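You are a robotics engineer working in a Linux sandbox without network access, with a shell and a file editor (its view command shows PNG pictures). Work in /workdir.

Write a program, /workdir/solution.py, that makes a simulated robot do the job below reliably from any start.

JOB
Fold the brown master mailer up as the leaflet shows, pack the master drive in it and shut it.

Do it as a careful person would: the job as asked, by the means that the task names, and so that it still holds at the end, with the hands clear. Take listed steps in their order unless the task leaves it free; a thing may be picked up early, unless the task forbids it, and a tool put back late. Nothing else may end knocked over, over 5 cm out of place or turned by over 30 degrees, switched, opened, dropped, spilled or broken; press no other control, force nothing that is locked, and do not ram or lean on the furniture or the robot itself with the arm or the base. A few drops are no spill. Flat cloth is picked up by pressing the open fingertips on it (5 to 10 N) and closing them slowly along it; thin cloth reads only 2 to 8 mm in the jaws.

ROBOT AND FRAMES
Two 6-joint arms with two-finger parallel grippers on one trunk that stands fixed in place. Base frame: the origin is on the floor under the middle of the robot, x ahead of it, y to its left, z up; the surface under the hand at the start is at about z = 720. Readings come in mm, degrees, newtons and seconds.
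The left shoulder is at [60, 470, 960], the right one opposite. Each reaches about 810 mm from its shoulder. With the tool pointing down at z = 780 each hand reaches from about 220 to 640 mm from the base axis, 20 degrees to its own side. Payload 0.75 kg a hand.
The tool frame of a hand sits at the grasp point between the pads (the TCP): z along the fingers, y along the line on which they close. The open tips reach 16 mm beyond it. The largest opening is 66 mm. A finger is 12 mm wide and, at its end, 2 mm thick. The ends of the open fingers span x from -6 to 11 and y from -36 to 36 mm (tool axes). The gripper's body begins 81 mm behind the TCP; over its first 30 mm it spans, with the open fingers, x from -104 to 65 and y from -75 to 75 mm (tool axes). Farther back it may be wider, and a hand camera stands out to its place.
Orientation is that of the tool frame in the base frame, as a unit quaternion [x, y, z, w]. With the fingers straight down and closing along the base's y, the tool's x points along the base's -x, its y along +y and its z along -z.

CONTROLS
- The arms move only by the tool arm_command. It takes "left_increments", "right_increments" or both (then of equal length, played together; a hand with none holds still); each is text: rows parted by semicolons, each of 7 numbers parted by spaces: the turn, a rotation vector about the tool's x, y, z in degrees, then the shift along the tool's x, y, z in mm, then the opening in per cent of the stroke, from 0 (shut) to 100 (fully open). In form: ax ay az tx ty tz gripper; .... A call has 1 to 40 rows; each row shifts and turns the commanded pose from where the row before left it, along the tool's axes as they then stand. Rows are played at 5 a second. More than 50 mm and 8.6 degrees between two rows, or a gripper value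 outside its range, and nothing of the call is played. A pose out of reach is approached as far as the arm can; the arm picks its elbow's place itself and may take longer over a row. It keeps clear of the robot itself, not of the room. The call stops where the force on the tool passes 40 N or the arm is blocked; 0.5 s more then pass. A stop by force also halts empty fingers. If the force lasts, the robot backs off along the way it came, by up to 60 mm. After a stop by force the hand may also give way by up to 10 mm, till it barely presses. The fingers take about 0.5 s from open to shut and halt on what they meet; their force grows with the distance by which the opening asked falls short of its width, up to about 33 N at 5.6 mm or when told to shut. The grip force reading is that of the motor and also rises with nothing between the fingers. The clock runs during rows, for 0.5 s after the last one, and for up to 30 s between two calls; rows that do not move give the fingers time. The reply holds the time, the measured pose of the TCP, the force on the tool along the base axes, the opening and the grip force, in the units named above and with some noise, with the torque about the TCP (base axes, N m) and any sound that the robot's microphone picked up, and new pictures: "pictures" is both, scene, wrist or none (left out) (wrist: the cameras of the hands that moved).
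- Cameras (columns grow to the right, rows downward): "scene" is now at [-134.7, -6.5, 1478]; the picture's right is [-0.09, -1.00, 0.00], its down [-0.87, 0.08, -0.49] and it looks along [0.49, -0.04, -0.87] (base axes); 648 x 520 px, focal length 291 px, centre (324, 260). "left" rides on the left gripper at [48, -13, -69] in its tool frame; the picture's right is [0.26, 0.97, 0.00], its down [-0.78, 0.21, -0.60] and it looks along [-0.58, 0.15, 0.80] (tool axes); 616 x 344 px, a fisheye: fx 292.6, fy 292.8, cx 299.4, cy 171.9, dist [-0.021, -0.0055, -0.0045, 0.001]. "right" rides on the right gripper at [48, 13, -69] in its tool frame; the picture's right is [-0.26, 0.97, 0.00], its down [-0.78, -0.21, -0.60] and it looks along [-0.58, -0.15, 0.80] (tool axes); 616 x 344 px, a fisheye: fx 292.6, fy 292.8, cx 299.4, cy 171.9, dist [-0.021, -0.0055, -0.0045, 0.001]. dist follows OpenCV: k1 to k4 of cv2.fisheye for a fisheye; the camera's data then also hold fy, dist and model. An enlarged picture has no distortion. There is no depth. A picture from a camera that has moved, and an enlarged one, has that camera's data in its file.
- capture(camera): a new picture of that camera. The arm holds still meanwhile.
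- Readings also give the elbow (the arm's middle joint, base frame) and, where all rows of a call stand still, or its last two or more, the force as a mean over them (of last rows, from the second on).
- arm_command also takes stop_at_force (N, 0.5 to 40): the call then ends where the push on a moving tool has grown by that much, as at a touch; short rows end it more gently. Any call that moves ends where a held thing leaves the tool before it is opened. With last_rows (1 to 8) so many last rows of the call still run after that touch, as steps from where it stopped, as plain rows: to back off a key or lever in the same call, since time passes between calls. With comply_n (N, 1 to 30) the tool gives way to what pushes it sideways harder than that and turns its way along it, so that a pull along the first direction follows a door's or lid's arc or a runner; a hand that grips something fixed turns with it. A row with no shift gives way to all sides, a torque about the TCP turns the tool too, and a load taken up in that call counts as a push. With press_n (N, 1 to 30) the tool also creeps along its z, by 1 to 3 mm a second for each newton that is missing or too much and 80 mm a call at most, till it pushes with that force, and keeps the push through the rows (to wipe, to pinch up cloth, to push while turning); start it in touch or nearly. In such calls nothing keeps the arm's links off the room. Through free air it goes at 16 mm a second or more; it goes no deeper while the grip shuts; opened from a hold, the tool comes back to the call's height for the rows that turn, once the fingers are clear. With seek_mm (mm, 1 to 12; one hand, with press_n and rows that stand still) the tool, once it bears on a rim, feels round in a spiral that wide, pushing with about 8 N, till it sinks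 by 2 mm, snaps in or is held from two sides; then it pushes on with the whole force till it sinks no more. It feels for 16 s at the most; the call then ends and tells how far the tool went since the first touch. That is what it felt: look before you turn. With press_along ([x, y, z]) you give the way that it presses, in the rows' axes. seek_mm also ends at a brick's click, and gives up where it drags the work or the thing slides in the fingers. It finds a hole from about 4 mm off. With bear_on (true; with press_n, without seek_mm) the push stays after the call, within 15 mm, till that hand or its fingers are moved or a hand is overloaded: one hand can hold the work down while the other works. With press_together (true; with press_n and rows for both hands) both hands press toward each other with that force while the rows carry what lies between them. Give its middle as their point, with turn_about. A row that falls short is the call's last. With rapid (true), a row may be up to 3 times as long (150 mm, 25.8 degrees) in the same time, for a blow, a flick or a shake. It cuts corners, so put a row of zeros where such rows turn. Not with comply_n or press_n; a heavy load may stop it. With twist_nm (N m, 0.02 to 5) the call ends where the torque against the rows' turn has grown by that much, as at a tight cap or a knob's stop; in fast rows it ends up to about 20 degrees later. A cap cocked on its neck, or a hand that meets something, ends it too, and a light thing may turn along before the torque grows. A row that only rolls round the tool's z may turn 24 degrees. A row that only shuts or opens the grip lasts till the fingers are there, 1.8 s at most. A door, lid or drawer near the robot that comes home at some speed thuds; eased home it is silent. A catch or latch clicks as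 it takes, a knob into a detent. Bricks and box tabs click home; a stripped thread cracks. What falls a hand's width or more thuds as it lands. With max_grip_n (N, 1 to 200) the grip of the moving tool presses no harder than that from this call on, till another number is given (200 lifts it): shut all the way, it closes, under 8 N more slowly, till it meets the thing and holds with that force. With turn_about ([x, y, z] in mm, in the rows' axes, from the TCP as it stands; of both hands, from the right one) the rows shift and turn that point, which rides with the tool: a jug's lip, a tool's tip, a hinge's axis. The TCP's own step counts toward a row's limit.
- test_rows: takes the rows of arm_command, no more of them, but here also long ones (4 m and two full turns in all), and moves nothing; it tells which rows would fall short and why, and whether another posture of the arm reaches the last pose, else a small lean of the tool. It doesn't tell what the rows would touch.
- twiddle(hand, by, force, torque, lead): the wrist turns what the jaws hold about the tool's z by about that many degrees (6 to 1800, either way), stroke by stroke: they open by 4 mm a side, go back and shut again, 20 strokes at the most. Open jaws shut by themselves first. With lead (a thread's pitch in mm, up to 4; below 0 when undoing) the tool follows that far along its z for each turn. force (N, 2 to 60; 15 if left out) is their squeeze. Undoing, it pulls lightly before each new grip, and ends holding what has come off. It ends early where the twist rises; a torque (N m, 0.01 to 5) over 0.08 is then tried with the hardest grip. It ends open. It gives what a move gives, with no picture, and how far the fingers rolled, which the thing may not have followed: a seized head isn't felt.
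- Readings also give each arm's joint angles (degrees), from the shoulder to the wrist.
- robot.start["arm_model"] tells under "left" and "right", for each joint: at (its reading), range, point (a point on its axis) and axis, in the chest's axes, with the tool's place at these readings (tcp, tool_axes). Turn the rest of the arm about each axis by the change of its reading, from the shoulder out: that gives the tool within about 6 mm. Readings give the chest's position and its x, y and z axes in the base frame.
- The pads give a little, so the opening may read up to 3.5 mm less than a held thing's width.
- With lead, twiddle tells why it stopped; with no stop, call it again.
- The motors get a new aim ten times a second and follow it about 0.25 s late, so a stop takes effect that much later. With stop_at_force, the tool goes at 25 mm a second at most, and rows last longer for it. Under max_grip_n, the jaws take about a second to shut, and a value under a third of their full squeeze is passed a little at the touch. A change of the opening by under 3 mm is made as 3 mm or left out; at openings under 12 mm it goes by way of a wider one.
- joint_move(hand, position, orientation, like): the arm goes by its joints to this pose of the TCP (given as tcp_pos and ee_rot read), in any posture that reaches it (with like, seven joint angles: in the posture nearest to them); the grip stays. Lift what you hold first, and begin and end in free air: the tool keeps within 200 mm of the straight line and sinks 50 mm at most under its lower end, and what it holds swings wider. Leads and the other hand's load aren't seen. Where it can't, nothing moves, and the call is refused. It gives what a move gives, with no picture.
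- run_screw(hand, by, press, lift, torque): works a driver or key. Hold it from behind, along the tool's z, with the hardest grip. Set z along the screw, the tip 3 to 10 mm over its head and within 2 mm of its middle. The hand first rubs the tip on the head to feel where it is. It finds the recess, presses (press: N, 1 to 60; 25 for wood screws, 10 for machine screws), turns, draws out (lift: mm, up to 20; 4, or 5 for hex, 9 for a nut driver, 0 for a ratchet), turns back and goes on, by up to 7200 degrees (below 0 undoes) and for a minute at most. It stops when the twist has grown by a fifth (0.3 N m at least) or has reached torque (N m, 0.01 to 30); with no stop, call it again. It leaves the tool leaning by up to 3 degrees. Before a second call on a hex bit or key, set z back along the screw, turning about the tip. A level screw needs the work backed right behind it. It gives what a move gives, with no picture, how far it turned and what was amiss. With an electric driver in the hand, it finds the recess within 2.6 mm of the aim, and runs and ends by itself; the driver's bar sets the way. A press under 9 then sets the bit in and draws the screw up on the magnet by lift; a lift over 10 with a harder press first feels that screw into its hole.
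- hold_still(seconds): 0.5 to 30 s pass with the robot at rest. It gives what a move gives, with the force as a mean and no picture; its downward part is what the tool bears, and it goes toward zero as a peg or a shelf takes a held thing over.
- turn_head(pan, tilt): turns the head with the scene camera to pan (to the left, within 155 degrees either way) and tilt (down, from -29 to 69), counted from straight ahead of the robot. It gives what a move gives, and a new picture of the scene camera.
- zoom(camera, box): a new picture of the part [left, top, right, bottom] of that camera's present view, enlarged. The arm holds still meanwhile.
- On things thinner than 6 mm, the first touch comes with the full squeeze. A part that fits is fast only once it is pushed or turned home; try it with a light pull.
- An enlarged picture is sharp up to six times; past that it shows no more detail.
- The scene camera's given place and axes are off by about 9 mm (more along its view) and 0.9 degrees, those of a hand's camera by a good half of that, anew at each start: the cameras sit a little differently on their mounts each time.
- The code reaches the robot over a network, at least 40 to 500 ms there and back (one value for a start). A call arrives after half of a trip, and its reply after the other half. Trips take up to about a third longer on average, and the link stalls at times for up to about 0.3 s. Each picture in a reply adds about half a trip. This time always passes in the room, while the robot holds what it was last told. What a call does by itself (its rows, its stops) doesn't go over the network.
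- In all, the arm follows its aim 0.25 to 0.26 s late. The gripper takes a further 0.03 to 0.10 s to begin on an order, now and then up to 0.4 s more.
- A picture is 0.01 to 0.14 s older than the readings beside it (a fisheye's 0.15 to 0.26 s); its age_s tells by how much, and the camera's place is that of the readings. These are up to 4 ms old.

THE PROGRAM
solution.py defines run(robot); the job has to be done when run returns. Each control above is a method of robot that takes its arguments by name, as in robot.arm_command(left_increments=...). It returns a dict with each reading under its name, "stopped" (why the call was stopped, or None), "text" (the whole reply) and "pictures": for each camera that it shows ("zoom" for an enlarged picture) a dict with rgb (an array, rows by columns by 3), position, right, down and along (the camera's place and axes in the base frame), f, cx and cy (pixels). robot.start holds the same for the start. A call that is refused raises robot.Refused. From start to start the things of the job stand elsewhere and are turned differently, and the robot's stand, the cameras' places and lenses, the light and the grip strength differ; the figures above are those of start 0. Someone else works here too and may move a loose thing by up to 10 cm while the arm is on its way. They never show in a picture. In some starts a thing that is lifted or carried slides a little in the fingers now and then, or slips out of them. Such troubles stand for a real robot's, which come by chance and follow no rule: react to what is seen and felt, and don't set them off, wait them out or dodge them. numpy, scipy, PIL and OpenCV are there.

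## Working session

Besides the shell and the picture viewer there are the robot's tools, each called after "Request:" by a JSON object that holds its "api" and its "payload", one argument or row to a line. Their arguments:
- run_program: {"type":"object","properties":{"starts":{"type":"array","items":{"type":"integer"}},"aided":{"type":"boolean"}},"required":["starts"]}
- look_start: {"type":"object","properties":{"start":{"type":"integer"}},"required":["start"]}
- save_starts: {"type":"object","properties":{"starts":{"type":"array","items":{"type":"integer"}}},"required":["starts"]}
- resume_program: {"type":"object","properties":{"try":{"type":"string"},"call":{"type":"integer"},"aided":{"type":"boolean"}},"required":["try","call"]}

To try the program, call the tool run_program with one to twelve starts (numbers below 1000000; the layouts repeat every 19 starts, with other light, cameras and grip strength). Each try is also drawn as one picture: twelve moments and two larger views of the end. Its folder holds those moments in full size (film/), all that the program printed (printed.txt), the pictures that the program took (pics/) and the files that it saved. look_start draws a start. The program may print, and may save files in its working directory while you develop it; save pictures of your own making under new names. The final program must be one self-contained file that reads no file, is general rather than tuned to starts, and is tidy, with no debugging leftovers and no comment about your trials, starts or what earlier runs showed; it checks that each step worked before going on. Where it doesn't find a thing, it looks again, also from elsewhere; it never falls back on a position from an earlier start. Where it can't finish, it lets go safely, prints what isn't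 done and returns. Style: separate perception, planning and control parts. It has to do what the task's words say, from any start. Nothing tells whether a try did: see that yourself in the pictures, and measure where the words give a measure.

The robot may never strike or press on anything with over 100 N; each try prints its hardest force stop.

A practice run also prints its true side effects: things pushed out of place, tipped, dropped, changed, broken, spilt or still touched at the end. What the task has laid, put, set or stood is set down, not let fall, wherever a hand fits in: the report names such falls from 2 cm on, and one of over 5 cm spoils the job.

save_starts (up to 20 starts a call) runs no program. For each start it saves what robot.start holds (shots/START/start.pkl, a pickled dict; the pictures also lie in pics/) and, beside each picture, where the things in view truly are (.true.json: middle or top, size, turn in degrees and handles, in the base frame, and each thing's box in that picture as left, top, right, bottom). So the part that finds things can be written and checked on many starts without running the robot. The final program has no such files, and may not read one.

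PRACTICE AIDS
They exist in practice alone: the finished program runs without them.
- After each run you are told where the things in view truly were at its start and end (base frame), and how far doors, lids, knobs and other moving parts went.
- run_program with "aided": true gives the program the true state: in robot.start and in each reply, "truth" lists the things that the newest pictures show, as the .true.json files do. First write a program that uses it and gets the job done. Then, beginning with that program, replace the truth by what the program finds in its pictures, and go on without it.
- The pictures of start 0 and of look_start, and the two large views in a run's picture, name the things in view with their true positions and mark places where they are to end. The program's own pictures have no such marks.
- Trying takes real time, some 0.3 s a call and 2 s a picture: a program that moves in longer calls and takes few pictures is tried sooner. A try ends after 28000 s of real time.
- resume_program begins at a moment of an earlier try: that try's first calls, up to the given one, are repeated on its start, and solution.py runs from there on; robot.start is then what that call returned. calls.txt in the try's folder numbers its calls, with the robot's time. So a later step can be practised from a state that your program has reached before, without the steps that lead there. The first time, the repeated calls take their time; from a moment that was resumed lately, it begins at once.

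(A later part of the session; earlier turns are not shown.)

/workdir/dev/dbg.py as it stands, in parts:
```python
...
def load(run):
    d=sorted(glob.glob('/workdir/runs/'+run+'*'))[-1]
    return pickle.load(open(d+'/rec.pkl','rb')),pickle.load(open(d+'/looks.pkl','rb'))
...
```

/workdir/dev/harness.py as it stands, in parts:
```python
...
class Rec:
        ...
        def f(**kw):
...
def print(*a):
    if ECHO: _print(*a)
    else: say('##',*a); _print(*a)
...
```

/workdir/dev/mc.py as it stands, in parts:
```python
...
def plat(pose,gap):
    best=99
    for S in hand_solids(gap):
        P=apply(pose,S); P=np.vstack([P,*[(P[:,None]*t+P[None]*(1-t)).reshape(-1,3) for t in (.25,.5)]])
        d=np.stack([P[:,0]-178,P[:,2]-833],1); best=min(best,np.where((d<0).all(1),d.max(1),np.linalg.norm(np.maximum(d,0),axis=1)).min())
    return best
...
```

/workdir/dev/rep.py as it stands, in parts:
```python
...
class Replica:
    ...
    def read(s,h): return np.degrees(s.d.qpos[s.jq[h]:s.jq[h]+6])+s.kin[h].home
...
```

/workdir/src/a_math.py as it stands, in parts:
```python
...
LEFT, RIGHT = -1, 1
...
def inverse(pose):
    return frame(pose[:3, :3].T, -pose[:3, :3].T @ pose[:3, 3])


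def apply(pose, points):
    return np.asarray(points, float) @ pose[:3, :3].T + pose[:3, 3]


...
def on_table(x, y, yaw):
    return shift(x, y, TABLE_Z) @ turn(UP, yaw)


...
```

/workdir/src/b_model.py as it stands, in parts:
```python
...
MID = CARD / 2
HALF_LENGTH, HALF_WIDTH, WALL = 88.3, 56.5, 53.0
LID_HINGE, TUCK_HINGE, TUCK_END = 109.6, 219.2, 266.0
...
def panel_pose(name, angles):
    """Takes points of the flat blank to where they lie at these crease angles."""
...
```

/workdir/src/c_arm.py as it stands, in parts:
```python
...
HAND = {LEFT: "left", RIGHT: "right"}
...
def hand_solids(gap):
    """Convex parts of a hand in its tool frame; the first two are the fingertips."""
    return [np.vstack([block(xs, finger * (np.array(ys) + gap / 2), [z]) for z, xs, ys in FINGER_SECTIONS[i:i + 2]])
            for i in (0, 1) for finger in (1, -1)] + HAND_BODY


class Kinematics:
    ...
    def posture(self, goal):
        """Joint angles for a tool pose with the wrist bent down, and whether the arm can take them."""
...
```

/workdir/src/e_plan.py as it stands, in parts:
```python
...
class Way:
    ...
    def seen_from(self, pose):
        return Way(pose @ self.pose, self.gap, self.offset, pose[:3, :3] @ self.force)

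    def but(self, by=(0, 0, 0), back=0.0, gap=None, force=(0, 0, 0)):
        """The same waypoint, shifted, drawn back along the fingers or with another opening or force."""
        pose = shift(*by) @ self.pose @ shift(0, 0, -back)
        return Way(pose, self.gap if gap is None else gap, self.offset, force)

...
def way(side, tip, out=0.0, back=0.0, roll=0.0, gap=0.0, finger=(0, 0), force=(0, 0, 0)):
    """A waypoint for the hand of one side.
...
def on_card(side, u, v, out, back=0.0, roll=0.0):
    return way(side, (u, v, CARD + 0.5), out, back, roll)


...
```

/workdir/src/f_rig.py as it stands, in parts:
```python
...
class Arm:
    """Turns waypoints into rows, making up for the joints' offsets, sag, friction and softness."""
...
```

```bash
cd /workdir; cut -c1-190 runs/040_start24/out.txt | sed -n '28,400p'
```

```text
   drive 492.5 -234.1 90 ([495.0, -238.0, 730.0], -90.0, 0)
41 72 feel_card |l -126 1 73 e 1 -2 -1 F 2 1 -0 o0 |r 123 3 75 e -1 2 2 F -1 3 -1 o0 
   see 42 sh 0.88 d(-1.7 1.8 -0.4)  0.2s
43 74 feel_card |l -127 0 17 e 0 -3 -1 F 2 1 -1 o0 |r 123 3 20 e -1 2 2 F -1 2 -1 o0 
44 76 feel_card (353 -5 -66) |l -126 0 4 e 2 -2 0 F 4 1 -14 o0 |r 122 0 2 e 0 0 -2 F -1 3 -9 o0 
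45 79 drag (314 16 -86) |l -130 3 4 e -1 -2 0 F -3 0 -7 o0 |r 124 -14 1 e 3 -1 -0 F 0 -5 -5 o0 
46 81 drag (314 17 -86) |l -130 3 6 e -2 -2 -3 F -1 -1 4 o0 |r 124 -14 5 e 3 -2 -2 F 1 -2 3 o0 
47 83 drag |l -129 4 73 e -1 0 -0 F -1 1 3 o0 |r 121 -14 72 e 0 -2 1 F 0 0 3 o0 
   see 48 sh 0.87 d(-2.2 1.6 -0.4)  0.2s
49 84 feel_card |l -128 3 73 e -1 1 -0 F -2 -3 3 o0 |r 123 0 74 e 0 -1 1 F -1 2 -1 o0 
   see 50 sh 0.88 d(-2.0 1.6 -0.3)  0.2s
51 86 feel_card |l -128 2 16 e -1 0 -3 F 1 1 -2 o0 |r 123 1 20 e 1 0 1 F -1 1 -1 o0 
52 88 feel_card (314 16 -86) |l -128 3 4 e 0 0 0 F 6 3 -18 o0 |r 123 0 2 e 1 -1 -2 F -1 2 -10 o0 
53 91 drag (313 16 -87) |l -128 2 4 e 1 -2 0 F 3 4 -18 o0 |r 124 -6 2 e 4 4 0 F 1 -6 -5 o0 
54 94 drag |l -128 4 7 e 1 0 -2 F -3 -2 3 o0 |r 123 -12 6 e 2 -2 -1 F 2 -1 3 o0 
55 95 drag |l -130 4 72 e -1 0 -2 F -1 0 2 o0 |r 121 -11 71 e 0 -1 -1 F 0 1 2 o0 
   see 56 sh 0.88 d(-2.4 1.5 -0.3)  0.2s
57 98 feel_card |l -77 176 74 e 0 2 0 F 3 4 -1 o0 |r 75 173 72 e 1 0 -1 F -3 4 -1 o0 
   see 58 sh 0.91 d(-2.2 1.1 -0.4)  0.2s
59 100 feel_card |l -77 176 19 e 0 2 1 F 2 4 -2 o0 |r 74 174 17 e 0 1 -1 F -3 4 -1 o0 
60 102 feel_card |l -76 176 4 e 0 2 0 F 3 4 -13 o0 |r 74 176 1 e 0 3 -2 F -2 2 -10 o0 
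61 104 lay_out |l -77 174 62 e -1 0 -1 F -4 -4 2 o0 |r 76 172 61 e 2 -1 -2 F 3 -5 2 o0 
   cal 15 [ -0.4   0.   -0.    0.3   0.   -2.5   1.2   0.    0.1  -2.5  -0.7   5.4   2.2 -16.7  -0.1  -3.4] [ 0.4 -0.   0.4 -0.2 -0.2 -0.3] 2.0s
   see 62 sh 0.90 d(-2.4 1.0 -0.3)  0.2s
   see 63 sh 0.91 d(-2.4 1.0 -0.3)  0.2s
64 112 pry_wing |l -131 179 101 e -2 1 1 F -1 -1 3 o66 |r 57 169 101 e 0 -1 -2 F 4 -4 1 o0 
   see 65 sh 0.91 d(-2.4 1.0 -0.3)  0.2s
66 114 hold |r 56 171 20 e -1 0 -1 F -2 2 -1 o0 
67 117 hold (314 17 -87) |r 55 170 5 e -2 1 2 F 0 1 -23 o0 
   see 68 sh 0.88 d(-2.8 0.9 -0.1)  0.2s
69 119 pry_wing |l -130 177 14 e -1 -1 -1 F 0 -1 -1 o66 
70 121 pry_wing |l -129 178 0 e 0 1 1 F 5 8 -13 o66 
71 127 pry_wing lw=4 |l -128 176 1 e -1 -1 -2 F 0 0 -2 o66 |r 55 170 5 e -2 1 2 F -2 1 -28 o0 
72 133 pry_wing (315 17 -87) lw=58 |l -97 176 26 e 2 -1 -2 F 6 4 -1 o66 |r 55 171 5 e -3 2 2 F -7 4 -27 o0 
73 134 pry_wing lw=28 |l -136 178 30 e 0 0 -0 F -2 -4 1 o66 
   see 74 sh 0.87 d(-2.6 1.2 -0.3) lw 25/28 0.2s
75 142 back_wall |l -132 144 11 e 0 1 -1 F -1 -1 -1 o66 
76 145 unhold |r 57 166 21 e -1 -3 -3 F 2 -3 3 o0 
77 147 hold |r 60 -22 20 e 0 0 -1 F 1 -2 3 o0 
78 150 hold (316 19 -87) |r 60 -23 5 e -1 0 2 F -4 3 -23 o0 
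   see 79 sh 0.93 d(-3.4 1.0 -0.3)  0.2s
80 152 back_wall |l -98 144 1 e 1 0 -2 F 2 2 -2 o66 
81 155 back_wall B=3 lw=37 |l -89 143 14 e 0 2 -2 F 0 3 -1 o2 
82 162 back_wall B=47 lid=3 lw=30 |l -90 109 69 e -1 1 -2 F 0 0 3 o2 
83 165 unhold |r 62 -24 23 e 1 -1 -1 F 3 -2 3 o0 
   see 84 sh 0.85 d(-2.8 0.4 -0.8)  0.2s
85 168 slide (382 16 -89) |l -90 110 69 e 1 1 -1 F 1 3 -2 o2 |r 60 -23 22 e 0 -1 -2 F -1 2 -1 o0 
   see 86 sh 0.88 d(-2.7 0.8 -0.5) B 49/45 0.3s
87 172 hold (383 16 -89) |r 74 -96 18 e 2 1 -3 F 2 -2 3 o0 
88 175 hold |r 74 -98 2 e 1 0 -1 F -4 1 -32 o0 
89 182 crease_back (355 15 -92) lid=23 lbe=-9 lw=-35 |l -90 13 49 e -1 9 9 F 7 6 -19 o2 
90 191 hold (353 15 -92) lid=16 lbe=-33 
91 199 crease_back (384 16 -90) B=83 lid=-5 lbe=-15 lw=0 |l -92 71 85 e -3 4 -1 F 1 -3 4 o2 
92 201 unhold (383 15 -90) |r 73 -98 22 e 0 0 -1 F 1 -2 4 o0 
   see 93 sh 0.90 d(-2.2 0.7 -0.7)  0.2s
94 203 hold rbe=-15 |r 68 -73 21 e 1 -1 -1 F -1 1 -2 o0 
95 206 hold (384 14 -90) B=84 lid=-7 |r 68 -71 2 e 1 2 -1 F -3 1 -26 o0 
96 211 crease_front (344 16 -88 t55) F=55 B=80 lw=-1 ro=4 rt=-8 ri=-5 |l -92 -11 158 e -2 4 -4 F -2 -6 8 o2 
97 214 hold (344 16 -88 t56) 
98 217 crease_front (375 16 -89 t20) F=20 rt=-1 ri=-1 |l -91 45 125 e -3 2 -2 F 3 3 -1 o2 
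99 219 crease_front |l -136 44 142 e 0 2 -1 F 0 -2 3 o40 
100 223 crease_front (383 16 -89) F=22 ro=1 |r 70 -71 15 e 2 1 -2 F 2 -2 4 o0 
101 224 crease_front |r 133 -62 68 e 0 0 -2 F 3 -2 3 o0 
   see 102 sh 0.89 d(-1.7 1.1 -0.6) F 18/22 0.3s
103 230 front_wall |l -100 -45 130 e 2 2 0 F -1 -2 1 o65 |r 133 -22 69 e 0 -1 -1 F -2 2 -1 o0 
   see 104 sh 0.93 d(-0.8 1.2 -0.5)  0.2s
105 232 hold |r 110 10 20 e 1 0 -1 F -1 1 -1 o0 
106 234 hold rt=1 |r 110 9 2 e 0 0 -2 F -7 5 -29 o0 
   see 107 sh 0.88 d(-0.6 1.4 -0.4)  0.2s
108 238 front_wall (383 17 -89) |l 64 -118 5 e 1 1 -0 F 2 0 -1 o65 
109 243 front_wall (384 17 -89) F=141 lfe=-6 rfe=-7 |l 67 -25 29 e 3 0 5 F 8 10 -17 o46 
110 251 hold (384 17 -90) F=147 lfe=-26 rfe=-26 
111 255 front_wall F=87 lfe=-11 rfe=-11 |l 65 -72 98 e 1 2 -0 F -1 0 1 o63 
112 258 unhold (385 18 -89) |r 110 6 20 e -1 -2 -4 F 2 -2 3 o0 
113 260 front_wall |l -106 -71 129 e 0 2 0 F -3 -1 2 o63 
   see 114 sh 0.98 d(-0.9 -0.1 -0.5) F 93/87 lfe -13/-11 rfe -12/-11 0.3s
115 266 steady |l -192 -27 130 e -1 2 -0 F -2 -3 1 o0 |r 90 -69 109 e 2 -1 -3 F 3 -1 2 o40 
   see 116 sh 0.94 d(-2.0 -0.0 -0.3) lid -3/-6 0.2s
117 270 steady (383 19 -89) F=90 |r 41 -58 32 e 2 -2 -2 F -2 0 -7 o2 
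   see 118 sh 0.95 d(-1.8 0.1 -0.4) lid -3/-6 0.3s
119 273 ears |l -115 -89 26 e -1 0 -1 F 0 1 -2 o0 
120 278 ears (384 19 -90) B=84 lfe=155 lw=-4 |l -58 -35 25 e -6 7 -2 F 5 -1 -2 o0 
121 282 ears (384 18 -90) lfe=82 |l -162 2 83 e 1 3 -2 F -1 -2 2 o0 
   see 122 sh 0.94 d(-1.5 0.5 -0.6) lfe 83/82 0.2s
123 284 ears (384 19 -90) |l -112 90 25 e 0 0 -2 F 2 3 -2 o0 
124 290 ears B=72 lbe=165 |l -54 49 26 e -4 7 -1 F 2 3 -1 o0 
125 293 ears lbe=87 |l -162 6 84 e -1 4 -1 F -1 -2 3 o0 
   see 126 sh 0.94 d(-1.9 0.4 -0.4) lid -3/-6 lbe 88/87 0.3s
127 296 let_go F=87 |r 89 -66 109 e 0 1 -3 F 4 -2 2 o36 
128 302 steady |l -92 -63 111 e 0 3 -1 F 0 0 3 o40 |r 187 -33 129 e -1 -2 -1 F 2 -3 1 o0 
   see 129 sh 0.94 d(-1.5 0.5 -0.6)  0.2s
130 307 steady (383 18 -90) F=90 |l -44 -55 29 e -2 0 -5 F 1 1 -5 o2 
   see 131 sh 0.94 d(-1.2 0.4 -0.5)  0.2s
132 310 ears |r 110 -90 26 e 0 -1 -1 F -1 1 -2 o0 
133 315 ears (383 18 -91) rfe=172 |r 47 -45 24 e -1 -3 -3 F -3 0 -1 o0 
134 318 ears rfe=91 |r 159 -1 82 e 1 0 -3 F 1 -3 3 o0 
   see 135 sh 0.93 d(-1.4 0.4 -0.5) rfe 83/91 0.3s
136 321 ears rbe=-12 |r 110 88 27 e -1 -1 0 F -2 2 -2 o0 
137 326 ears rbe=166 |r 53 49 26 e 4 7 -1 F -2 4 -2 o0 
138 329 ears (383 18 -90) rbe=87 |r 158 -1 83 e 0 1 -2 F 2 -3 2 o0 
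   see 139 sh 0.94 d(-1.6 0.3 -0.7) rbe 88/87 0.3s
140 332 side_wall (383 18 -91) |r 93 125 82 e -2 -3 -1 F -1 3 -2 o0 
141 334 side_wall (383 18 -91 t1) B=92 lid=-5 rw=2 |r 95 69 108 e 0 1 -2 F 2 -4 3 o0 
142 336 side_wall (383 18 -90) B=88 |r 170 94 100 e 0 0 -3 F 2 -4 4 o0 
   see 143 sh 0.97 d(-1.0 0.3 -0.8) B 89/88 0.3s
144 339 side_wall |r 208 -11 7 e 0 0 -2 F -2 1 -2 o0 
145 341 side_wall (384 20 -91 t10) F=89 lo=6 lt=2 li=2 |l -47 -55 42 e 0 1 -3 F -2 -3 4 o2 
146 342 side_wall (386 22 -91 t10) |r 187 -10 7 e 5 3 -2 F -4 1 -1 o0 
147 344 side_wall (384 20 -90) F=90 B=86 lo=1 ro=17 rt=9 ri=8 |l -44 -55 29 e -3 1 -5 F 3 2 -3 o2 |r 181 -12 12 e 3 0 -4 F -1 -1 3 o0 
148 352 side_wall (384 19 -90) rfe=89 ro=89 rt=97 ri=54 rbe=90 |r 64 -13 29 e 7 -3 -10 F 2 1 -4 o46 
149 354 slide (376 38 -89 t1) F=89 ro=87 rt=89 ri=40 |l -45 -56 32 e 0 0 -2 F -3 -2 3 o2 |r 53 -9 39 e -1 0 -0 F -2 2 -2 o46 
150 355 side_wall (375 39 -90 t1) |l -44 -56 31 e -1 -1 -3 F -2 -2 1 o2 
151 359 side_wall (372 38 -89) lid=-6 ro=89 rt=91 ri=72 |r 82 -7 32 e -7 -3 -0 F 6 -3 2 o16 
152 362 side_wall (376 42 -89 t1) ro=90 rt=72 ri=108 |r 86 -8 36 e -6 1 6 F -1 2 -6 o11 
153 365 side_wall (376 41 -89 t1) rt=81 ri=100 |r 86 -8 35 e -6 2 5 F -4 2 -6 o12 heard: click, click
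154 369 side_wall B=88 |r 192 -34 129 e 1 0 -1 F 2 -3 2 o0 
   see 155 sh 0.97 d(-1.8 1.2 -0.3) ro 89/90 rt 84/80 ri 90/99 0.3s
156 373 let_go (376 41 -89) |l -93 -62 112 e -2 3 -0 F -2 -2 2 o36 
157 378 steady |l -192 -26 128 e 0 1 -2 F -2 -3 2 o0 |r 86 -65 110 e -1 1 -2 F -2 2 -1 o40 
   see 158 sh 0.88 d(-1.0 0.4 -0.4)  0.2s
159 382 steady |r 40 -58 30 e 1 -2 -4 F -2 2 -7 o2 
   see 160 sh 0.87 d(-0.5 0.4 -0.3)  0.2s
161 385 side_wall |l -210 -5 6 e -1 1 -3 F -1 2 -2 o0 
162 387 side_wall (377 36 -89 t10) |r 42 -57 42 e 1 -1 -4 F 3 -3 3 o2 
163 388 side_wall (378 35 -90 t10) |l -188 -8 7 e -3 3 -2 F 1 1 -1 o0 
164 390 side_wall (379 40 -90) lo=17 lt=9 li=9 |l -181 -10 13 e -2 3 -3 F 0 -2 4 o0 |r 41 -58 30 e 2 1 -4 F -2 1 -4 o2 
165 398 side_wall lbe=89 lfe=89 lo=88 lt=97 li=46 |l -61 -11 33 e -3 0 -6 F -3 0 -3 o46 
166 402 side_wall (373 44 -90) lt=90 li=72 |l -82 -8 32 e 7 -2 -0 F -5 -2 3 o16 
167 405 side_wall (377 41 -91) lo=90 lt=76 li=104 |l -86 -9 33 e 5 2 3 F 4 3 -8 o11 
168 408 side_wall (377 42 -90) lt=80 li=100 |l -87 -9 31 e 4 2 1 F 6 3 -5 o14 heard: click, click
169 411 side_wall |l -86 -8 31 e 104 25 -99 F 1 0 1 o15 left hand out of reach, approached as far as the arm can: row 1 (row 1: the arm can't take that pose from this posture; short by 0.0 m
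170 412 join F=90 
171 416 side_wall B=89 li=98 |l -190 -34 130 e 0 0 -0 F 0 -1 -1 o0 
   see 172 sh 0.94 d(0.9 0.4 -0.1) lo 88/90 lt 81/81 li 90/98 0.3s
173 422 wing |l -154 71 176 e 0 0 1 F 2 2 -0 o66 
174 426 wing lw=2 |l -98 63 121 e -1 -2 -1 F 2 2 -0 o2 
175 434 wing lw=108 |l -71 45 124 e -1 1 -1 F 3 2 1 o2 
176 440 wing lw=58 |l -158 73 176 e 0 1 1 F 2 3 1 o56 
   see 177 sh 1.00 d(0.8 0.6 -0.1) B 94/90 lid -11/-6 lw 58/58 0.3s
178 442 wing |l -120 61 122 e 1 -1 -0 F 1 1 -1 o56 
179 447 wing (379 40 -91) lw=172 |l -61 63 121 e -5 5 -2 F 4 3 -1 o4 
180 449 hold 
181 454 wing (378 41 -91) lid=-8 lw=100 |l -149 60 148 e -1 -1 -0 F -2 -3 1 o66 
   see 182 sh 0.96 d(1.0 0.6 0.1) lw 100/100 0.3s
183 458 let_go (378 41 -90) |r 89 -71 110 e -1 -3 -2 F 3 -2 1 o36 
184 465 steady |l -142 -38 125 e 2 0 -0 F -4 -1 1 o42 |r 191 -33 129 e -1 -1 -1 F 2 -2 2 o0 
   see 185 sh 0.90 d(0.2 0.3 -0.4)  0.3s
186 470 steady (379 41 -90) |l -84 -3 36 e 1 2 -1 F 3 2 -6 o8 
   see 187 sh 0.95 d(0.1 0.4 -0.6)  0.2s
188 472 slide (362 32 -89) |l -84 -3 36 e 0 1 -1 F 4 1 -2 o8 
189 473 wing (362 31 -89) |l -84 -3 36 e 0 1 -1 F 1 1 -9 o8 
   see 190 sh 0.98 d(0.1 0.4 -0.4)  0.2s
191 480 wing |r 154 70 176 e -1 0 1 F -2 4 -0 o66 
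192 483 wing rw=-0 |r 97 65 122 e -3 1 -1 F -4 4 -1 o2 
193 491 wing (361 31 -90) rw=107 |r 69 44 125 e 0 0 -0 F -4 3 1 o2 
194 498 wing rw=58 |r 159 73 175 e -1 1 -0 F -3 3 -0 o56 
   see 195 sh 0.99 d(0.2 0.1 -0.5) rw 59/58 0.2s
196 500 wing |r 120 63 122 e -2 0 -0 F -2 2 -1 o56 
197 505 wing (363 32 -89 t1) lid=-7 rw=172 |r 57 63 122 e 2 2 -0 F -5 3 -1 o5 
198 508 hold 
199 512 wing (363 31 -89) lid=-9 rw=99 |r 147 61 147 e -1 -1 -2 F 2 -4 1 o66 
   see 200 sh 0.99 d(-0.5 0.1 -0.3) rw 102/99 0.3s
201 514 tuck |r 98 79 234 e 1 -1 -3 F -3 5 1 o66 
202 518 tuck (362 31 -89) |r 14 73 178 e 2 -1 -5 F -5 4 -0 o2 
203 522 tuck (363 31 -89) B=88 lid=-74 tuck=116 |r 13 153 92 e -1 2 3 F 1 -1 -4 o2 
204 527 hold 
205 530 tuck B=89 lid=-44 tuck=67 |r 37 103 198 e -1 -2 -2 F 4 -3 1 o40 
206 532 tuck |r 147 73 220 e 0 -1 -1 F 2 -3 1 o40 
   see 207 sh 0.99 d(-1.5 -2.8 -0.4) B 86/89 lid -43/-44 tuck 72/67 0.2s
208 537 let_go |l -144 -41 126 e 1 -1 1 F -2 -1 1 o36 
209 544 withdraw |l -289 -47 243 e 1 1 3 F 1 0 2 o66 |r 290 -60 239 e 0 -2 -1 F 2 -2 -0 o65 
   see 210 sh 0.99 d(-0.7 2.0 0.0) lid -48/-44 0.2s
   drive 492.8 -233.5 90 ([495.0, -238.0, 730.0], -90.0, 0)
213 549 carry_drive |r 267 125 116 e 0 0 0 F -2 3 -1 o65 
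214 551 carry_drive |r 266 124 49 e 0 -1 -2 F 1 -1 -1 o65 
   drive 493.1 -233.9 90 ([495.0, -238.0, 730.0], -90.0, 0)
216 554 carry_drive |r 265 127 5 e -1 2 -1 F -1 1 -4 o49 
217 560 carry_drive |r 2 1 18 e 2 -3 -5 F -2 2 -1 o49 
218 562 carry_drive (364 33 -89) |r 0 2 7 e -1 -1 -2 F -5 4 -6 o49 
219 564 carry_drive (366 32 -88) |r 0 1 72 e -1 0 1 F 1 0 2 o50 
220 567 pack |r 171 -24 128 e 0 0 -2 F 3 -3 2 o0 
   drive 366.3 28.3 -88 ([368.0, 27.0, 733.0], -88.0, 0)
   see 222 sh 0.98 d(-0.7 2.5 0.1) lid -49/-43 0.2s
223 570 shut |r 133 109 171 e 0 1 1 F -1 3 -0 o0 
224 572 shut |r 0 145 160 e -2 -3 -0 F -4 6 -0 o0 
225 580 shut (364 32 -89) B=91 lid=46 tuck=97 |r 0 -50 103 e 0 -3 1 F 3 -3 -1 o56 
226 584 shut |l -170 74 89 e 2 1 -1 F 1 4 -1 o0 
   see 227 sh 0.98 d(-1.0 2.2 0.3) lid 44/46 tuck 93/96 0.2s
228 588 shut |l 2 81 10 e 3 -2 0 F 3 3 -2 o0 
229 590 shut tuck=94 |l -1 71 4 e 1 0 1 F 4 2 -22 o0 
230 595 shut (369 30 -86) lid=71 tuck=118 |r -1 -49 56 e 2 0 -3 F 0 4 -5 o44 
231 599 shut (362 28 -86) lid=91 tuck=88 |r 1 -2 54 e 5 1 -5 F -7 3 -12 o66 
232 604 hold 
233 605 shut (362 29 -86) |r -4 -1 65 e 0 3 2 F 2 -1 2 o66 
234 609 shut |l -172 81 113 e -1 2 -0 F 0 -5 2 o0 |r 166 -11 148 e 0 -1 -0 F 1 -1 2 o66 
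235 615 hold 
   see 236 sh 1.00 d(-1.0 0.4 -0.3) lid 85/91 tuck 90/88 0.3s
## The mailer is folded, packed and shut.
```

```bash
cd /workdir; ls runs/040_start24 runs/040_start24/film; python3 dev/mc.py "for n in range(19): dry(n,n)"
```

```text
runs/040_start24:
calls.txt
film
film.png
looks.pkl
out.txt
pics
printed.txt
rec.pkl
solution.py

runs/040_start24/film:
00_0s.png
01_22s.png
02_57s.png
03_79s.png
04_104s.png
05_134s.png
06_182s.png
07_235s.png
08_303s.png
09_378s.png
10_498s.png
11_616s.png
0 0 folding the tuck flap the right hand cannot reach [458. -11. 947.] [('tuck', 1517), ('go', 1084)]
1 1 laying the blank out the right hand cannot reach [482.  42. 738.] [('lay_out', 1274), ('feel_card', 1285)]
2 2 laying the blank out the right hand cannot reach [484.  48. 757.] [('lay_out', 1274), ('feel_card', 1285)]
3 3 laying the blank out the right hand cannot reach [484.  46. 738.] [('lay_out', 1274), ('feel_card', 1285)]
3 3 folding the tuck flap the right hand cannot reach [473. -31. 946.] [('tuck', 1517), ('go', 1084)]
5 5 folding the tuck flap the right hand cannot reach [465. -16. 945.] [('tuck', 1517), ('go', 1084)]
6 6 laying the blank out the right hand cannot reach [483.  47. 757.] [('lay_out', 1274), ('feel_card', 1285)]
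8 8 laying the blank out the right hand cannot reach [479.  40. 724.] [('lay_out', 1274), ('feel_card', 1286)]
9 9 laying the blank out the right hand cannot reach [485.  43. 757.] [('lay_out', 1274), ('feel_card', 1285)]
10 10 laying the blank out the right hand cannot reach [483.  43. 738.] [('lay_out', 1274), ('feel_card', 1285)]
10 10 folding the tuck flap the right hand cannot reach [455.   1. 946.] [('tuck', 1517), ('go', 1084)]
11 11 laying the blank out the right hand cannot reach [479.  40. 734.] [('lay_out', 1274), ('feel_card', 1286)]
12 12 laying the blank out the right hand cannot reach [487.  38. 738.] [('lay_out', 1274), ('feel_card', 1285)]
13 13 laying the blank out the right hand cannot reach [485.  49. 757.] [('lay_out', 1274), ('feel_card', 1285)]
14 14 raising the back wall the right hand cannot reach [286. -42. 736.] [('back_wall', 1334), ('hold', 1197), ('go', 1084)]
15 15 laying the blank out the right hand cannot reach [486.  45. 738.] [('lay_out', 1274), ('feel_card', 1285)]
16 16 laying the blank out the right hand cannot reach [480.  40. 728.] [('lay_out', 1274), ('feel_card', 1286)]
16 16 folding the tuck flap the right hand cannot reach [456.  -0. 933.] [('tuck', 1517), ('go', 1084)]
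17 17 laying the blank out the right hand cannot reach [483.  42. 738.] [('lay_out', 1274), ('feel_card', 1285)]
18 18 laying the blank out the right hand cannot reach [484.  48. 738.] [('lay_out', 1274), ('feel_card', 1285)]
(1, 'carry_drive:1313', 'r')  limit 8 rig.go(RIGHT, pick, pick.but(gap=0), pick.but(gap=0), speed=60)
(1, 'withdraw:1177', 'r')  far 607 self.rig.swing({side: out_of_sight(side) for side in sides or HAND})
(1, 'feel_card:1281', 'l')  far 604 rig.swing({side: spot.but(by=70 * UP) for side, spot in spots.items()}
(1, 'feel_card:1281', 'r')  limit 4 far 608 rig.swing({side: spot.but(by=70 * UP) for side, spot in spots.items()}
(1, 'feel_card:1285', 'l')  far 603 rig.together({side: [spot.but(by=15 * UP)] for side, spot in spots.ite
(1, 'feel_card:1285', 'r')  limit 3 far 604 rig.together({side: [spot.but(by=15 * UP)] for side, spot in spots.ite
(1, 'feel_card:1286', 'l')  far 603 rig.together({side: [spot, spot.pressing(8), spot.pressing(8)] for sid
(1, 'feel_card:1286', 'r')  limit 4 far 604 rig.together({side: [spot, spot.pressing(8), spot.pressing(8)] for sid
(1, 'drag:1296', 'r')  limit 8 rig.together({side: dragging(path, 9) for side, path in paths.items()}
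(1, 'lay_out:1275', 'l')  far 603 rig.together({side: [rig.way(side).but(), rig.way(side).but(by=60 * UP
(1, 'lay_out:1275', 'r')  limit 5 far 604 rig.together({side: [rig.way(side).but(), rig.way(side).but(by=60 * UP
(1, 'withdraw:1177', 'l')  far 593 self.rig.swing({side: out_of_sight(side) for side in sides or HAND})
(2, 'pry_wing:1360', 'l')  far 611 rig.swing({LEFT: beside_wing(8, 100), RIGHT: holder.but(by=100 * UP)})
(2, 'pry_wing:1360', 'r')  far 604 rig.swing({LEFT: beside_wing(8, 100), RIGHT: holder.but(by=100 * UP)})
(2, 'pry_wing:1362', 'r')  limit 4 self.hold(holder, RIGHT, 19)
(2, 'pry_wing:1367', 'l')  far 611 rig.go(LEFT, beside_wing(7, 40), beside_wing(7, 15))
(2, 'pry_wing:1368', 'l')  far 611 rig.go(LEFT, beside_wing(7, 0), beside_wing(7, -1).pressing(5), speed=
(2, 'pry_wing:1374', 'l')  far 611 rig.together({LEFT: path, RIGHT: [holder.but(force=holder.force - spot
(2, 'pry_wing:1374', 'r')  limit 4 rig.together({LEFT: path, RIGHT: [holder.but(force=holder.force - spot
(2, 'pry_wing:1376', 'l')  far 612 rig.go(LEFT, rig.way(LEFT).but(), beside_wing(14, 30))
(2, 'back_wall:1332', 'l')  limit 6 far 621 rig.go(LEFT, beside_wing(10, 25), *round_to_wing())
(2, 'back_wall:1333', 'r')  limit 5 self.unhold(RIGHT)
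(2, 'back_wall:1334', 'r')  limit 2 platform -1 self.hold(on_card(RIGHT, 62, -23, 42, -8, 90), RIGHT, 16)
(2, 'back_wall:1349', 'r')  limit 5 platform -0 self.unhold(RIGHT)
(2, 'crease_back:1385', 'r')  platform -0 self.hold(on_card(RIGHT, 76, -97, 42, -16), RIGHT, 24)
(2, 'crease_back:1391', 'r')  platform 1 self.unhold(RIGHT)
(2, 'crease_front:1398', 'r')  speed 34 (pitch 5) self.hold(on_card(RIGHT, 70, -72, 40, -16), RIGHT, 20)
(2, 'crease_front:1405', 'r')  speed 17 (pitch 5) rig.go(RIGHT, here.but(by=(10, 0, 50)), way(RIGHT, (135, -60, 70), 40,
(3, 'front_wall:1417', 'l')  platform -44 rig.go(LEFT, before_front(110).but(by=(0, 10, 0)), before_front(75), b
(3, 'front_wall:1418', 'l')  platform -40 rig.go(LEFT, *[front_push(angle, np.interp(angle, (8, 30, 120, 150), (
(3, 'front_wall:1421', 'l')  platform -9 rig.go(LEFT, *[front_push(angle, max(0, (angle - 90) / 9)) for angle i
(4, 'ears:1435', 'l')  speed 22 (pitch 29) platform -40 far 608 rig.go(side, ear_push(side, end, -42, 75, 45), ear_push(side, end, -42
(4, 'ears:1437', 'l')  platform -29 far 596 rig.go(side, *[ear_push(side, end, angle) for angle in steps(-25, 160,
(5, 'steady:1212', 'l')  platform -16 rig.go(side, close, grip, grip.but(gap=0), grip.but(gap=0), grip.but(g
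(5, 'ears:1435', 'r')  speed 24 (pitch 25) platform -12 far 607 rig.go(side, ear_push(side, end, -42, 75, 45), ear_push(side, end, -42
(5, 'ears:1437', 'r')  platform -2 far 595 rig.go(side, *[ear_push(side, end, angle) for angle in steps(-25, 160,
(6, 'side_wall:1450', 'r')  far 642 rig.go(side, behind_lid(side, 85, lid, 160), behind_lid(side, 60, lid,
(6, 'side_wall:1452', 'r')  far 633 rig.go(side, behind_lid(side, 80, lid), behind_lid(side, 95, lid), spe
(6, 'side_wall:1453', 'r')  far 611 rig.go(side, behind_lid(side, 80, lid), behind_lid(side, 80, lid, 170)
(6, 'side_wall:1456', 'r')  far 590 rig.go(side, at_flap(side, SIDE_EDGE + 12, 70), at_flap(side, SIDE_EDG
(6, 'side_wall:1457', 'l')  speed 18 (pitch 16) platform -15 rig.go(-side, tilted(held, side, 0), tilted(held, side, 10), speed=30)
(6, 'side_wall:1459', 'l')  platform -15 rig.together({-side: rig.spread(-side, [tilted(held, side, 0), held], 
(6, 'side_wall:1464', 'l')  platform -9 self.slide(self.eyes.pose, LEFT, RIGHT)
(7, 'side_wall:1475', 'l')  speed 16 (pitch 30) rig.go(side, loose, loose, loose.but(back=60), loose.but(by=(side * 80
(8, 'wing:1501', 'l')  speed 16 (pitch 24) rig.go(side, *[at(22, 0, angle) for angle in steps(108, 60, 10)], at(2
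(10, 'tuck:1519', 'r')  speed 17 (pitch 15) rig.go(RIGHT, *[tuck_pinch(*blend([(0, lid, tuck), (1, -80, 120)], par
(10, 'tuck:1523', 'r')  speed 16 (pitch 15) rig.go(RIGHT, *[tuck_pinch(*blend([(0, -80, 120), (1, -45, 68)], part)
(11, 'carry_drive:1309', 'r')  far 600 rig.swing({RIGHT: pick.but(by=110 * UP)})
(11, 'carry_drive:1310', 'r')  far 600 rig.go(RIGHT, pick.but(by=45 * UP))
(11, 'carry_drive:1313', 'r')  far 600 rig.go(RIGHT, pick, pick.but(gap=0), pick.but(gap=0), speed=60)
(11, 'carry_drive:1316', 'r')  far 600 rig.go(RIGHT, pick.but(by=14 * UP), *[place.but(by=goal[:3, :3] @ by) 
(12, 'shut:1546', 'r')  far 599 rig.go(RIGHT, ready.but(by=(70, 0, 10)), ready)
(12, 'shut:1550', 'l')  limit 4 rig.go(LEFT, behind_box(26, 70, -100), behind_box(26, 30), behind_box(
(12, 'shut:1551', 'l')  limit 4 rig.go(LEFT, behind_box(12, 8), behind_box(12, 3), behind_box(12, 3).p
(12, 'shut:1558', 'l')  limit 4 rig.together({RIGHT: [on_lid(90, 10).but(by=70 * UP), on_lid(90, 0).bu
```

```bash
cd /workdir; cat > /tmp/sc.py <<'EOF'
exec(open('/workdir/dev/mc.py').read().split("if __name__")[0])
K={s:Arm(s,st).nominal for s in HAND}
def info(side,w,P):
    w=w.seen_from(P); q,f=K[side].posture(w.tcp); lo,hi=K[side].limits.T
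    m=np.minimum(q-lo,hi-q); m[2]=99
    return '%s q%s lim %.0f(j%d) plat %.0f far %.0f'%('ok' if f else 'NO',q.round(),m.min(),m.argmin(),plat(w.tcp,w.gap),apply(w.tcp,np.vstack(hand_solids(w.gap)))[:,0].max())
EOF
cat > /tmp/s1.py <<'EOF'
exec(open('/tmp/sc.py').read())
print(K[1].limits.T, K[-1].limits.T)
for yc in (20,118):
    P=on_table(310,yc,-90)
    for s in (1,-1):
        for a in ((75,172,30),(85,150,40),(95,165,40),(95,165,48),(110,80,30)):
            print(yc,s,a,info(s,on_card(s,s*a[0],a[1],a[2]),P))
    for a in ((58,170,40,-15,90),(58,170,46,-15,90),(58,160,46,-20,90),(62,-23,42,-8,90),(62,-23,36,-8,90),(62,-15,36,-8,90),(62,-23,36,0,90)):
        print(yc,a,info(1,on_card(1,*a),P))
P=on_table(362,30,-90)
for lid in (0,-12,-20):
  for out in (25,35,42):
    pose = panel_pose("tuck", {"back": 90, "lid": lid, "tuck": 0}) @ inverse(panel_pose("tuck", {"back": 90}))
    w=way(RIGHT, (12, HALF_WIDTH, WALL + MID + TUCK_HINGE - LID_HINGE + 20), out, 0, 90, 66).seen_from(pose)
    print(lid,out,info(1,w.but(back=50),P),'|',info(1,w,P))
for a in ((43,24),(48,24),(43,18),(36,24)):
    print(a,info(-1,way(LEFT, (0, HALF_WIDTH + 12, 3), *a, 90),P))
EOF
python3 /tmp/s1.py
```

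```text
[[-175. -104.    2. -175. -105. -175.]
 [ 175.   70.  178.  175.  126.  175.]] [[-175. -104.    2. -175. -105. -175.]
 [ 175.   70.  178.  175.  126.  175.]]
20 1 (75, 172, 30) ok q[36. 55. 70. 37. 42. 11.] lim 15(j1) plat 99 far 600
20 1 (85, 150, 40) ok q[ 33.  51.  84.  62.  38. -15.] lim 19(j1) plat 99 far 578
20 1 (95, 165, 40) ok q[ 32.  52.  81.  60.  39. -14.] lim 18(j1) plat 99 far 593
20 1 (95, 165, 48) ok q[ 29.  54.  84.  74.  42. -29.] lim 16(j1) plat 99 far 593
20 1 (110, 80, 30) ok q[ 39.  41. 100.  53.  29.  -6.] lim 29(j1) plat 99 far 508
20 -1 (75, 172, 30) ok q[32. 51. 78. 40. 41.  3.] lim 19(j1) plat 99 far 600
20 -1 (85, 150, 40) ok q[ 29.  49.  90.  64.  38. -22.] lim 21(j1) plat 99 far 578
20 -1 (95, 165, 40) ok q[ 27.  50.  88.  62.  40. -21.] lim 20(j1) plat 99 far 593
20 -1 (95, 165, 48) ok q[ 25.  51.  89.  75.  44. -35.] lim 19(j1) plat 99 far 593
20 -1 (110, 80, 30) ok q[ 35.  39. 106.  58.  29. -15.] lim 31(j1) plat 99 far 508
20 (58, 170, 40, -15, 90) ok q[  38.   51.   85.   70.   23. -119.] lim 19(j1) plat 99 far 540
20 (58, 170, 46, -15, 90) ok q[  37.   52.   86.   86.   27. -135.] lim 18(j1) plat 99 far 542
20 (58, 160, 46, -20, 90) ok q[  39.   50.   91.  100.   24. -152.] lim 20(j1) plat 99 far 526
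20 (62, -23, 42, -8, 90) ok q[  55.   38.  118.  130.   23. -165.] lim 10(j5) plat 19 far 355
20 (62, -23, 36, -8, 90) ok q[  56.   37.  116.  117.   15. -150.] lim 25(j5) plat 18 far 354
20 (62, -15, 36, -8, 90) ok q[  55.   37.  115.  113.   15. -146.] lim 29(j5) plat 26 far 362
20 (62, -23, 36, 0, 90) ok q[  53.   38.  113.   91.   21. -123.] lim 32(j1) plat 33 far 363
118 1 (75, 172, 30) NO q[44. 70. 38. 27. 53. 31.] lim -0(j1) plat 99 far 600
118 1 (85, 150, 40) ok q[42. 61. 62. 49. 39.  7.] lim 9(j1) plat 99 far 578
118 1 (95, 165, 40) ok q[40. 62. 60. 49. 41.  7.] lim 8(j1) plat 99 far 593
118 1 (95, 165, 48) ok q[ 39.  62.  64.  66.  40. -10.] lim 8(j1) plat 99 far 593
118 1 (110, 80, 30) ok q[48. 50. 80. 39. 32. 18.] lim 20(j1) plat 99 far 508
118 -1 (75, 172, 30) ok q[ 22.  45.  92.  46.  40. -13.] lim 25(j1) plat 99 far 600
118 -1 (85, 150, 40) ok q[ 18.  44. 101.  65.  42. -36.] lim 26(j1) plat 99 far 578
118 -1 (95, 165, 40) ok q[ 16.  45.  98.  63.  44. -34.] lim 25(j1) plat 99 far 593
118 -1 (95, 165, 48) ok q[ 13.  48.  98.  72.  50. -45.] lim 22(j1) plat 99 far 593
118 -1 (110, 80, 30) ok q[ 22.  34. 118.  62.  32. -33.] lim 36(j1) plat 99 far 508
118 (58, 170, 40, -15, 90) ok q[ 47.  62.  60.  42.  25. -82.] lim 8(j1) plat 99 far 540
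118 (58, 170, 46, -15, 90) ok q[  45.   62.   63.   63.   25. -103.] lim 8(j1) plat 99 far 542
118 (58, 160, 46, -20, 90) ok q[  47.   60.   69.   72.   18. -115.] lim 10(j1) plat 99 far 526
118 (62, -23, 42, -8, 90) ok q[  62.   46.   98.  108.   13. -134.] lim 24(j1) plat 19 far 355
118 (62, -23, 36, -8, 90) ok q[ 63.  46.  94.  62.  11. -88.] lim 24(j1) plat 18 far 354
118 (62, -15, 36, -8, 90) ok q[ 62.  46.  93.  60.  11. -87.] lim 24(j1) plat 26 far 362
118 (62, -23, 36, 0, 90) ok q[ 61.  47.  91.  60.  19. -83.] lim 23(j1) plat 33 far 363
0 25 ok q[ 47.  35.  59.  18.  68. -48.] lim 35(j1) plat 99 far 494 | ok q[ 48.  41.  58.  18.  63. -48.] lim 29(j1) plat 99 far 494
0 35 ok q[ 43.  30.  73.  30.  55. -59.] lim 40(j1) plat 99 far 494 | ok q[ 46.  36.  70.  31.  51. -59.] lim 34(j1) plat 99 far 494
0 42 ok q[ 41.  27.  81.  42.  49. -71.] lim 43(j1) plat 99 far 494 | ok q[ 44.  34.  77.  42.  46. -70.] lim 36(j1) plat 99 far 494
-12 25 ok q[ 41.  57.  20.  26.  94. -43.] lim 13(j1) plat 99 far 554 | ok q[ 43.  58.  28.  26.  85. -44.] lim 12(j1) plat 99 far 545
-12 35 ok q[ 38.  43.  51.  35.  74. -55.] lim 27(j1) plat 99 far 552 | ok q[ 41.  48.  50.  36.  69. -54.] lim 22(j1) plat 99 far 543
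-12 42 ok q[ 36.  39.  62.  44.  66. -63.] lim 31(j1) plat 99 far 550 | ok q[ 40.  44.  60.  44.  62. -63.] lim 26(j1) plat 99 far 542
-20 25 NO q[ 38.  58.  23.  30.  97. -44.] lim 12(j1) plat 99 far 591 | NO q[ 40.  61.  25.  30.  91. -44.] lim 9(j1) plat 99 far 575
-20 35 ok q[ 35.  59.  23.  39.  90. -46.] lim 11(j1) plat 99 far 587 | ok q[ 38.  61.  27.  39.  84. -47.] lim 9(j1) plat 99 far 573
-20 42 ok q[ 34.  49.  46.  46.  77. -56.] lim 21(j1) plat 99 far 584 | ok q[ 37.  54.  44.  46.  73. -56.] lim 16(j1) plat 99 far 571
(43, 24) ok q[ 35.  61.  66.  55.  60. -79.] lim 9(j1) plat 99 far 544
(48, 24) ok q[ 34.  60.  70.  62.  58. -86.] lim 10(j1) plat 99 far 542
(43, 18) ok q[ 35.  58.  72.  58.  53. -86.] lim 12(j1) plat 99 far 536
(36, 24) ok q[ 36.  63.  59.  46.  64. -70.] lim 7(j1) plat 99 far 549
```

View /workdir/runs/040_start24/film/11_616s.png

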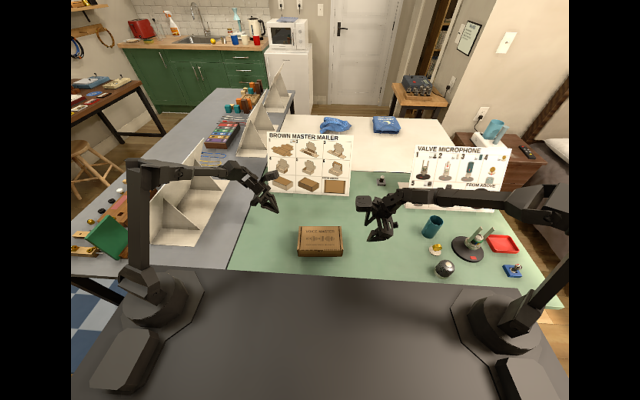

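```bash
cd /workdir; cut -c1-220 runs/040_start20/out.txt | grep -n -A32 "withdraw" | tail -62; python3 - <<'EOF'
import json
for n in (1,6,10,15):
    T=json.load(open('/workdir/shots/%d/pics/000_scene.true.json'%n))['things']
    print(n,[(t['name'],t.get('centre',t.get('top')),t.get('size')) for t in T if not t['name'].startswith('brown master mailer ')])
EOF
```

```text
49-61 105 lay_out |l -76 168 64 e -1 -2 0 F -1 -5 2 o0 |r 78 172 61 e 3 0 -2 F 4 -3 2 o0 
50-   cal 15 [-0.1  0.2 -0.  -0.  -0.1  4.4 -0.2  0.1 -0.   0.5 -1.1 -0.1  7.7  7.9 -0.6 -1.6] [-0.3  0.5 -0.1  0.3 -0.7 -0.3] 2.1s
51-   see 62 sh 0.89 d(2.1 0.2 0.5)  0.2s
52-   see 63 sh 0.88 d(2.2 0.2 0.5)  0.2s
53-64 113 pry_wing |l -128 174 102 e -1 -1 2 F -1 -1 2 o66 |r 58 169 102 e 0 -2 -2 F 4 -4 1 o0 
54-   see 65 sh 0.89 d(2.1 0.1 0.5)  0.2s
55-66 115 hold |r 57 170 22 e -1 -1 1 F -3 3 -2 o0 
56-67 117 hold (316 123 -93) |r 57 169 6 e -3 0 3 F -1 1 -22 o0 
57-   see 68 sh 0.85 d(1.9 0.5 0.6)  0.2s
58-69 120 pry_wing |l -126 172 12 e 1 -3 -3 F 1 2 -1 o66 
59-70 121 pry_wing |l -126 175 -1 e 1 0 0 F 3 6 -13 o66 
--
203:214 547 withdraw |l -289 -52 244 e 4 0 4 F -1 0 2 o64 |r 287 -47 240 e -1 0 0 F 3 -3 -1 o64 
204-   see 215 sh 0.98 d(-0.6 2.0 0.3) lid -48/-45 0.3s
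205-   drive 492.7 -151.7 90 ([489.0, -151.0, 730.0], 89.0, 0)
206-218 552 carry_drive |r 179 135 117 e 1 1 1 F -3 3 0 o64 
207-219 553 carry_drive |r 177 133 52 e -1 -2 1 F 1 0 -1 o64 
208-   drive None ([489.0, -211.0, 730.0], 89.0, 0)
209-## packing the drive: the drive has moved
210-221 556 free_hands |l -303 -52 291 e 2 -1 3 F -1 0 2 o64 
211-222 558 free_hands |l -304 -112 350 e 1 -1 2 F 1 -1 2 o64 
212-223 560 free_hands |r 190 134 98 e 1 -1 -2 F 1 -2 3 o64 
213-224 563 free_hands |r 188 195 160 e 0 0 -0 F -3 6 1 o64 
214:225 566 withdraw |l -289 -51 241 e 3 1 1 F 0 -1 -2 o64 |r 286 -48 241 e -1 0 1 F 2 -3 -1 o64 
215:226 567 withdraw |l -289 -51 241 e 3 0 1 F -1 -1 -1 o64 |r 286 -49 240 e -1 -1 0 F 2 -4 -1 o64 
216-   see 227 sh 0.98 d(-0.6 2.5 0.4) lid -49/-45 0.3s
217-   drive 492.9 -242.9 90 ([488.0, -242.0, 730.0], 89.0, 0)
218-230 573 carry_drive |r 270 136 117 e 0 1 1 F -2 4 -0 o64 
219-231 574 carry_drive |r 269 135 52 e -1 0 1 F 1 -1 -1 o64 
220-   drive 492.8 -242.6 90 ([488.0, -242.0, 730.0], 89.0, 0)
221-233 577 carry_drive |r 269 136 6 e 0 1 0 F -4 5 -3 o50 
222-234 583 carry_drive (372 168 -98) lid=-43 |r 143 10 19 e 3 -2 -4 F -5 2 -2 o50 
223-235 585 carry_drive (373 171 -98) |r 141 12 17 e -2 1 8 F -8 4 -20 o50 
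224-236 587 carry_drive |r 145 14 71 e 1 3 0 F 0 0 2 o50 
225-237 590 pack |r 315 14 132 e 0 1 2 F 2 -4 2 o0 
226-   drive 358.8 29.9 -90 ([361.0, 30.0, 730.0], -90.0, 0)
227-   see 239 sh 0.01 d(115.5 -23.4 16.9) lid -51/-43 0.2s
228-   see 241 sh 0.82 d(0.0 0.8 0.9) lid -46/-43 0.3s
229-242 594 shut |r 131 104 175 e -1 -1 2 F -3 2 -1 o0 
230-## shutting the lid: the right hand cannot reach [511. 127. 886.]
231-243 596 free_hands |l -148 -85 291 e 4 0 3 F 1 -1 2 o64 
232-244 598 free_hands |l -208 -85 350 e 4 0 2 F 0 1 2 o64 
233-245 601 free_hands |r 168 103 206 e -1 0 -1 F 4 -4 1 o0 
234-246 603 free_hands |r 228 105 267 e -1 0 -0 F 2 -4 1 o0 
235:247 607 withdraw |l -136 -84 242 e 3 -1 2 F 0 0 -1 o64 |r 435 -2 242 e 0 0 2 F 2 -2 0 o66 
236-   see 248 sh 0.85 d(-0.1 0.2 0.7)  0.2s
237-249 612 shut |r 131 102 174 e -1 -1 -0 F -4 3 -1 o0 
238-## shutting the lid: the right hand cannot reach [510. 127. 887.]
239-250 614 free_hands |l -148 -84 290 e 3 0 2 F 0 0 2 o64 
240-251 616 free_hands |l -207 -86 352 e 5 -1 4 F 0 2 2 o64 
241-252 618 free_hands |r 169 102 208 e 0 0 0 F 4 -3 2 o0 
242-253 621 free_hands |r 228 101 268 e 0 -2 -0 F 4 -4 1 o0 
243:254 625 withdraw |l -134 -84 243 e 5 -1 3 F 0 1 -1 o64 |r 435 -4 241 e -1 -1 1 F 2 -2 -1 o66 
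244-   see 255 sh 0.85 d(-0.1 0.2 0.6)  0.2s
245-256 630 shut |r 130 100 174 e -2 -3 0 F -3 3 -1 o0 
246-## shutting the lid: the right hand cannot reach [509. 127. 887.]
247-257 632 free_hands |l -148 -86 291 e 4 -1 2 F -1 0 2 o64 
248-258 634 free_hands |l -206 -87 350 e 5 -1 2 F 0 2 2 o64 
249-259 636 free_hands |r 168 101 207 e 0 -1 -1 F 4 -4 1 o0 
250-260 639 free_hands |r 227 102 268 e -1 -1 1 F 4 -2 0 o0 
251:261 643 withdraw |l -135 -84 243 e 4 -1 3 F 0 0 -2 o64 |r 435 -2 242 e -1 0 2 F 3 -2 0 o66 
252-## Not done: shutting the lid
1 [('brown master mailer', [373.0, 126.0, 721.0], [176.0, 113.0, 3.0]), ('master drive', [246.0, -168.0, 730.0], [96.0, 54.0, 21.0])]
6 [('brown master mailer', [278.0, 118.0, 721.0], [176.0, 113.0, 3.0]), ('master drive', [467.0, -90.0, 730.0], [96.0, 54.0, 21.0])]
10 [('brown master mailer', [304.0, 232.0, 721.0], [176.0, 113.0, 3.0]), ('master drive', [319.0, -111.0, 730.0], [96.0, 54.0, 21.0]), ('microphone grille', [270.0, -245.0, 753.0], [54.0, 54.0, 67.0])]
15 [('brown master mailer', [290.0, 245.0, 721.0], [176.0, 113.0, 3.0]), ('master drive', [440.0, 25.0, 730.0], [96.0, 54.0, 21.0]), ('red scrap tray', [360.0, -535.0, 731.0], [100.0, 80.0, 22.0]), ('valve holder', [240.0, -515.0, 728.0], [45.0, 45.0, 16.0]), ('valve microphone chassis', [330.0, -385.0, 796.0], [120.0, 120.0, 152.0]), ('microphone leaflet', [639.0, -385.0, 853.0], [420.0, 193.0, 265.0])]
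```

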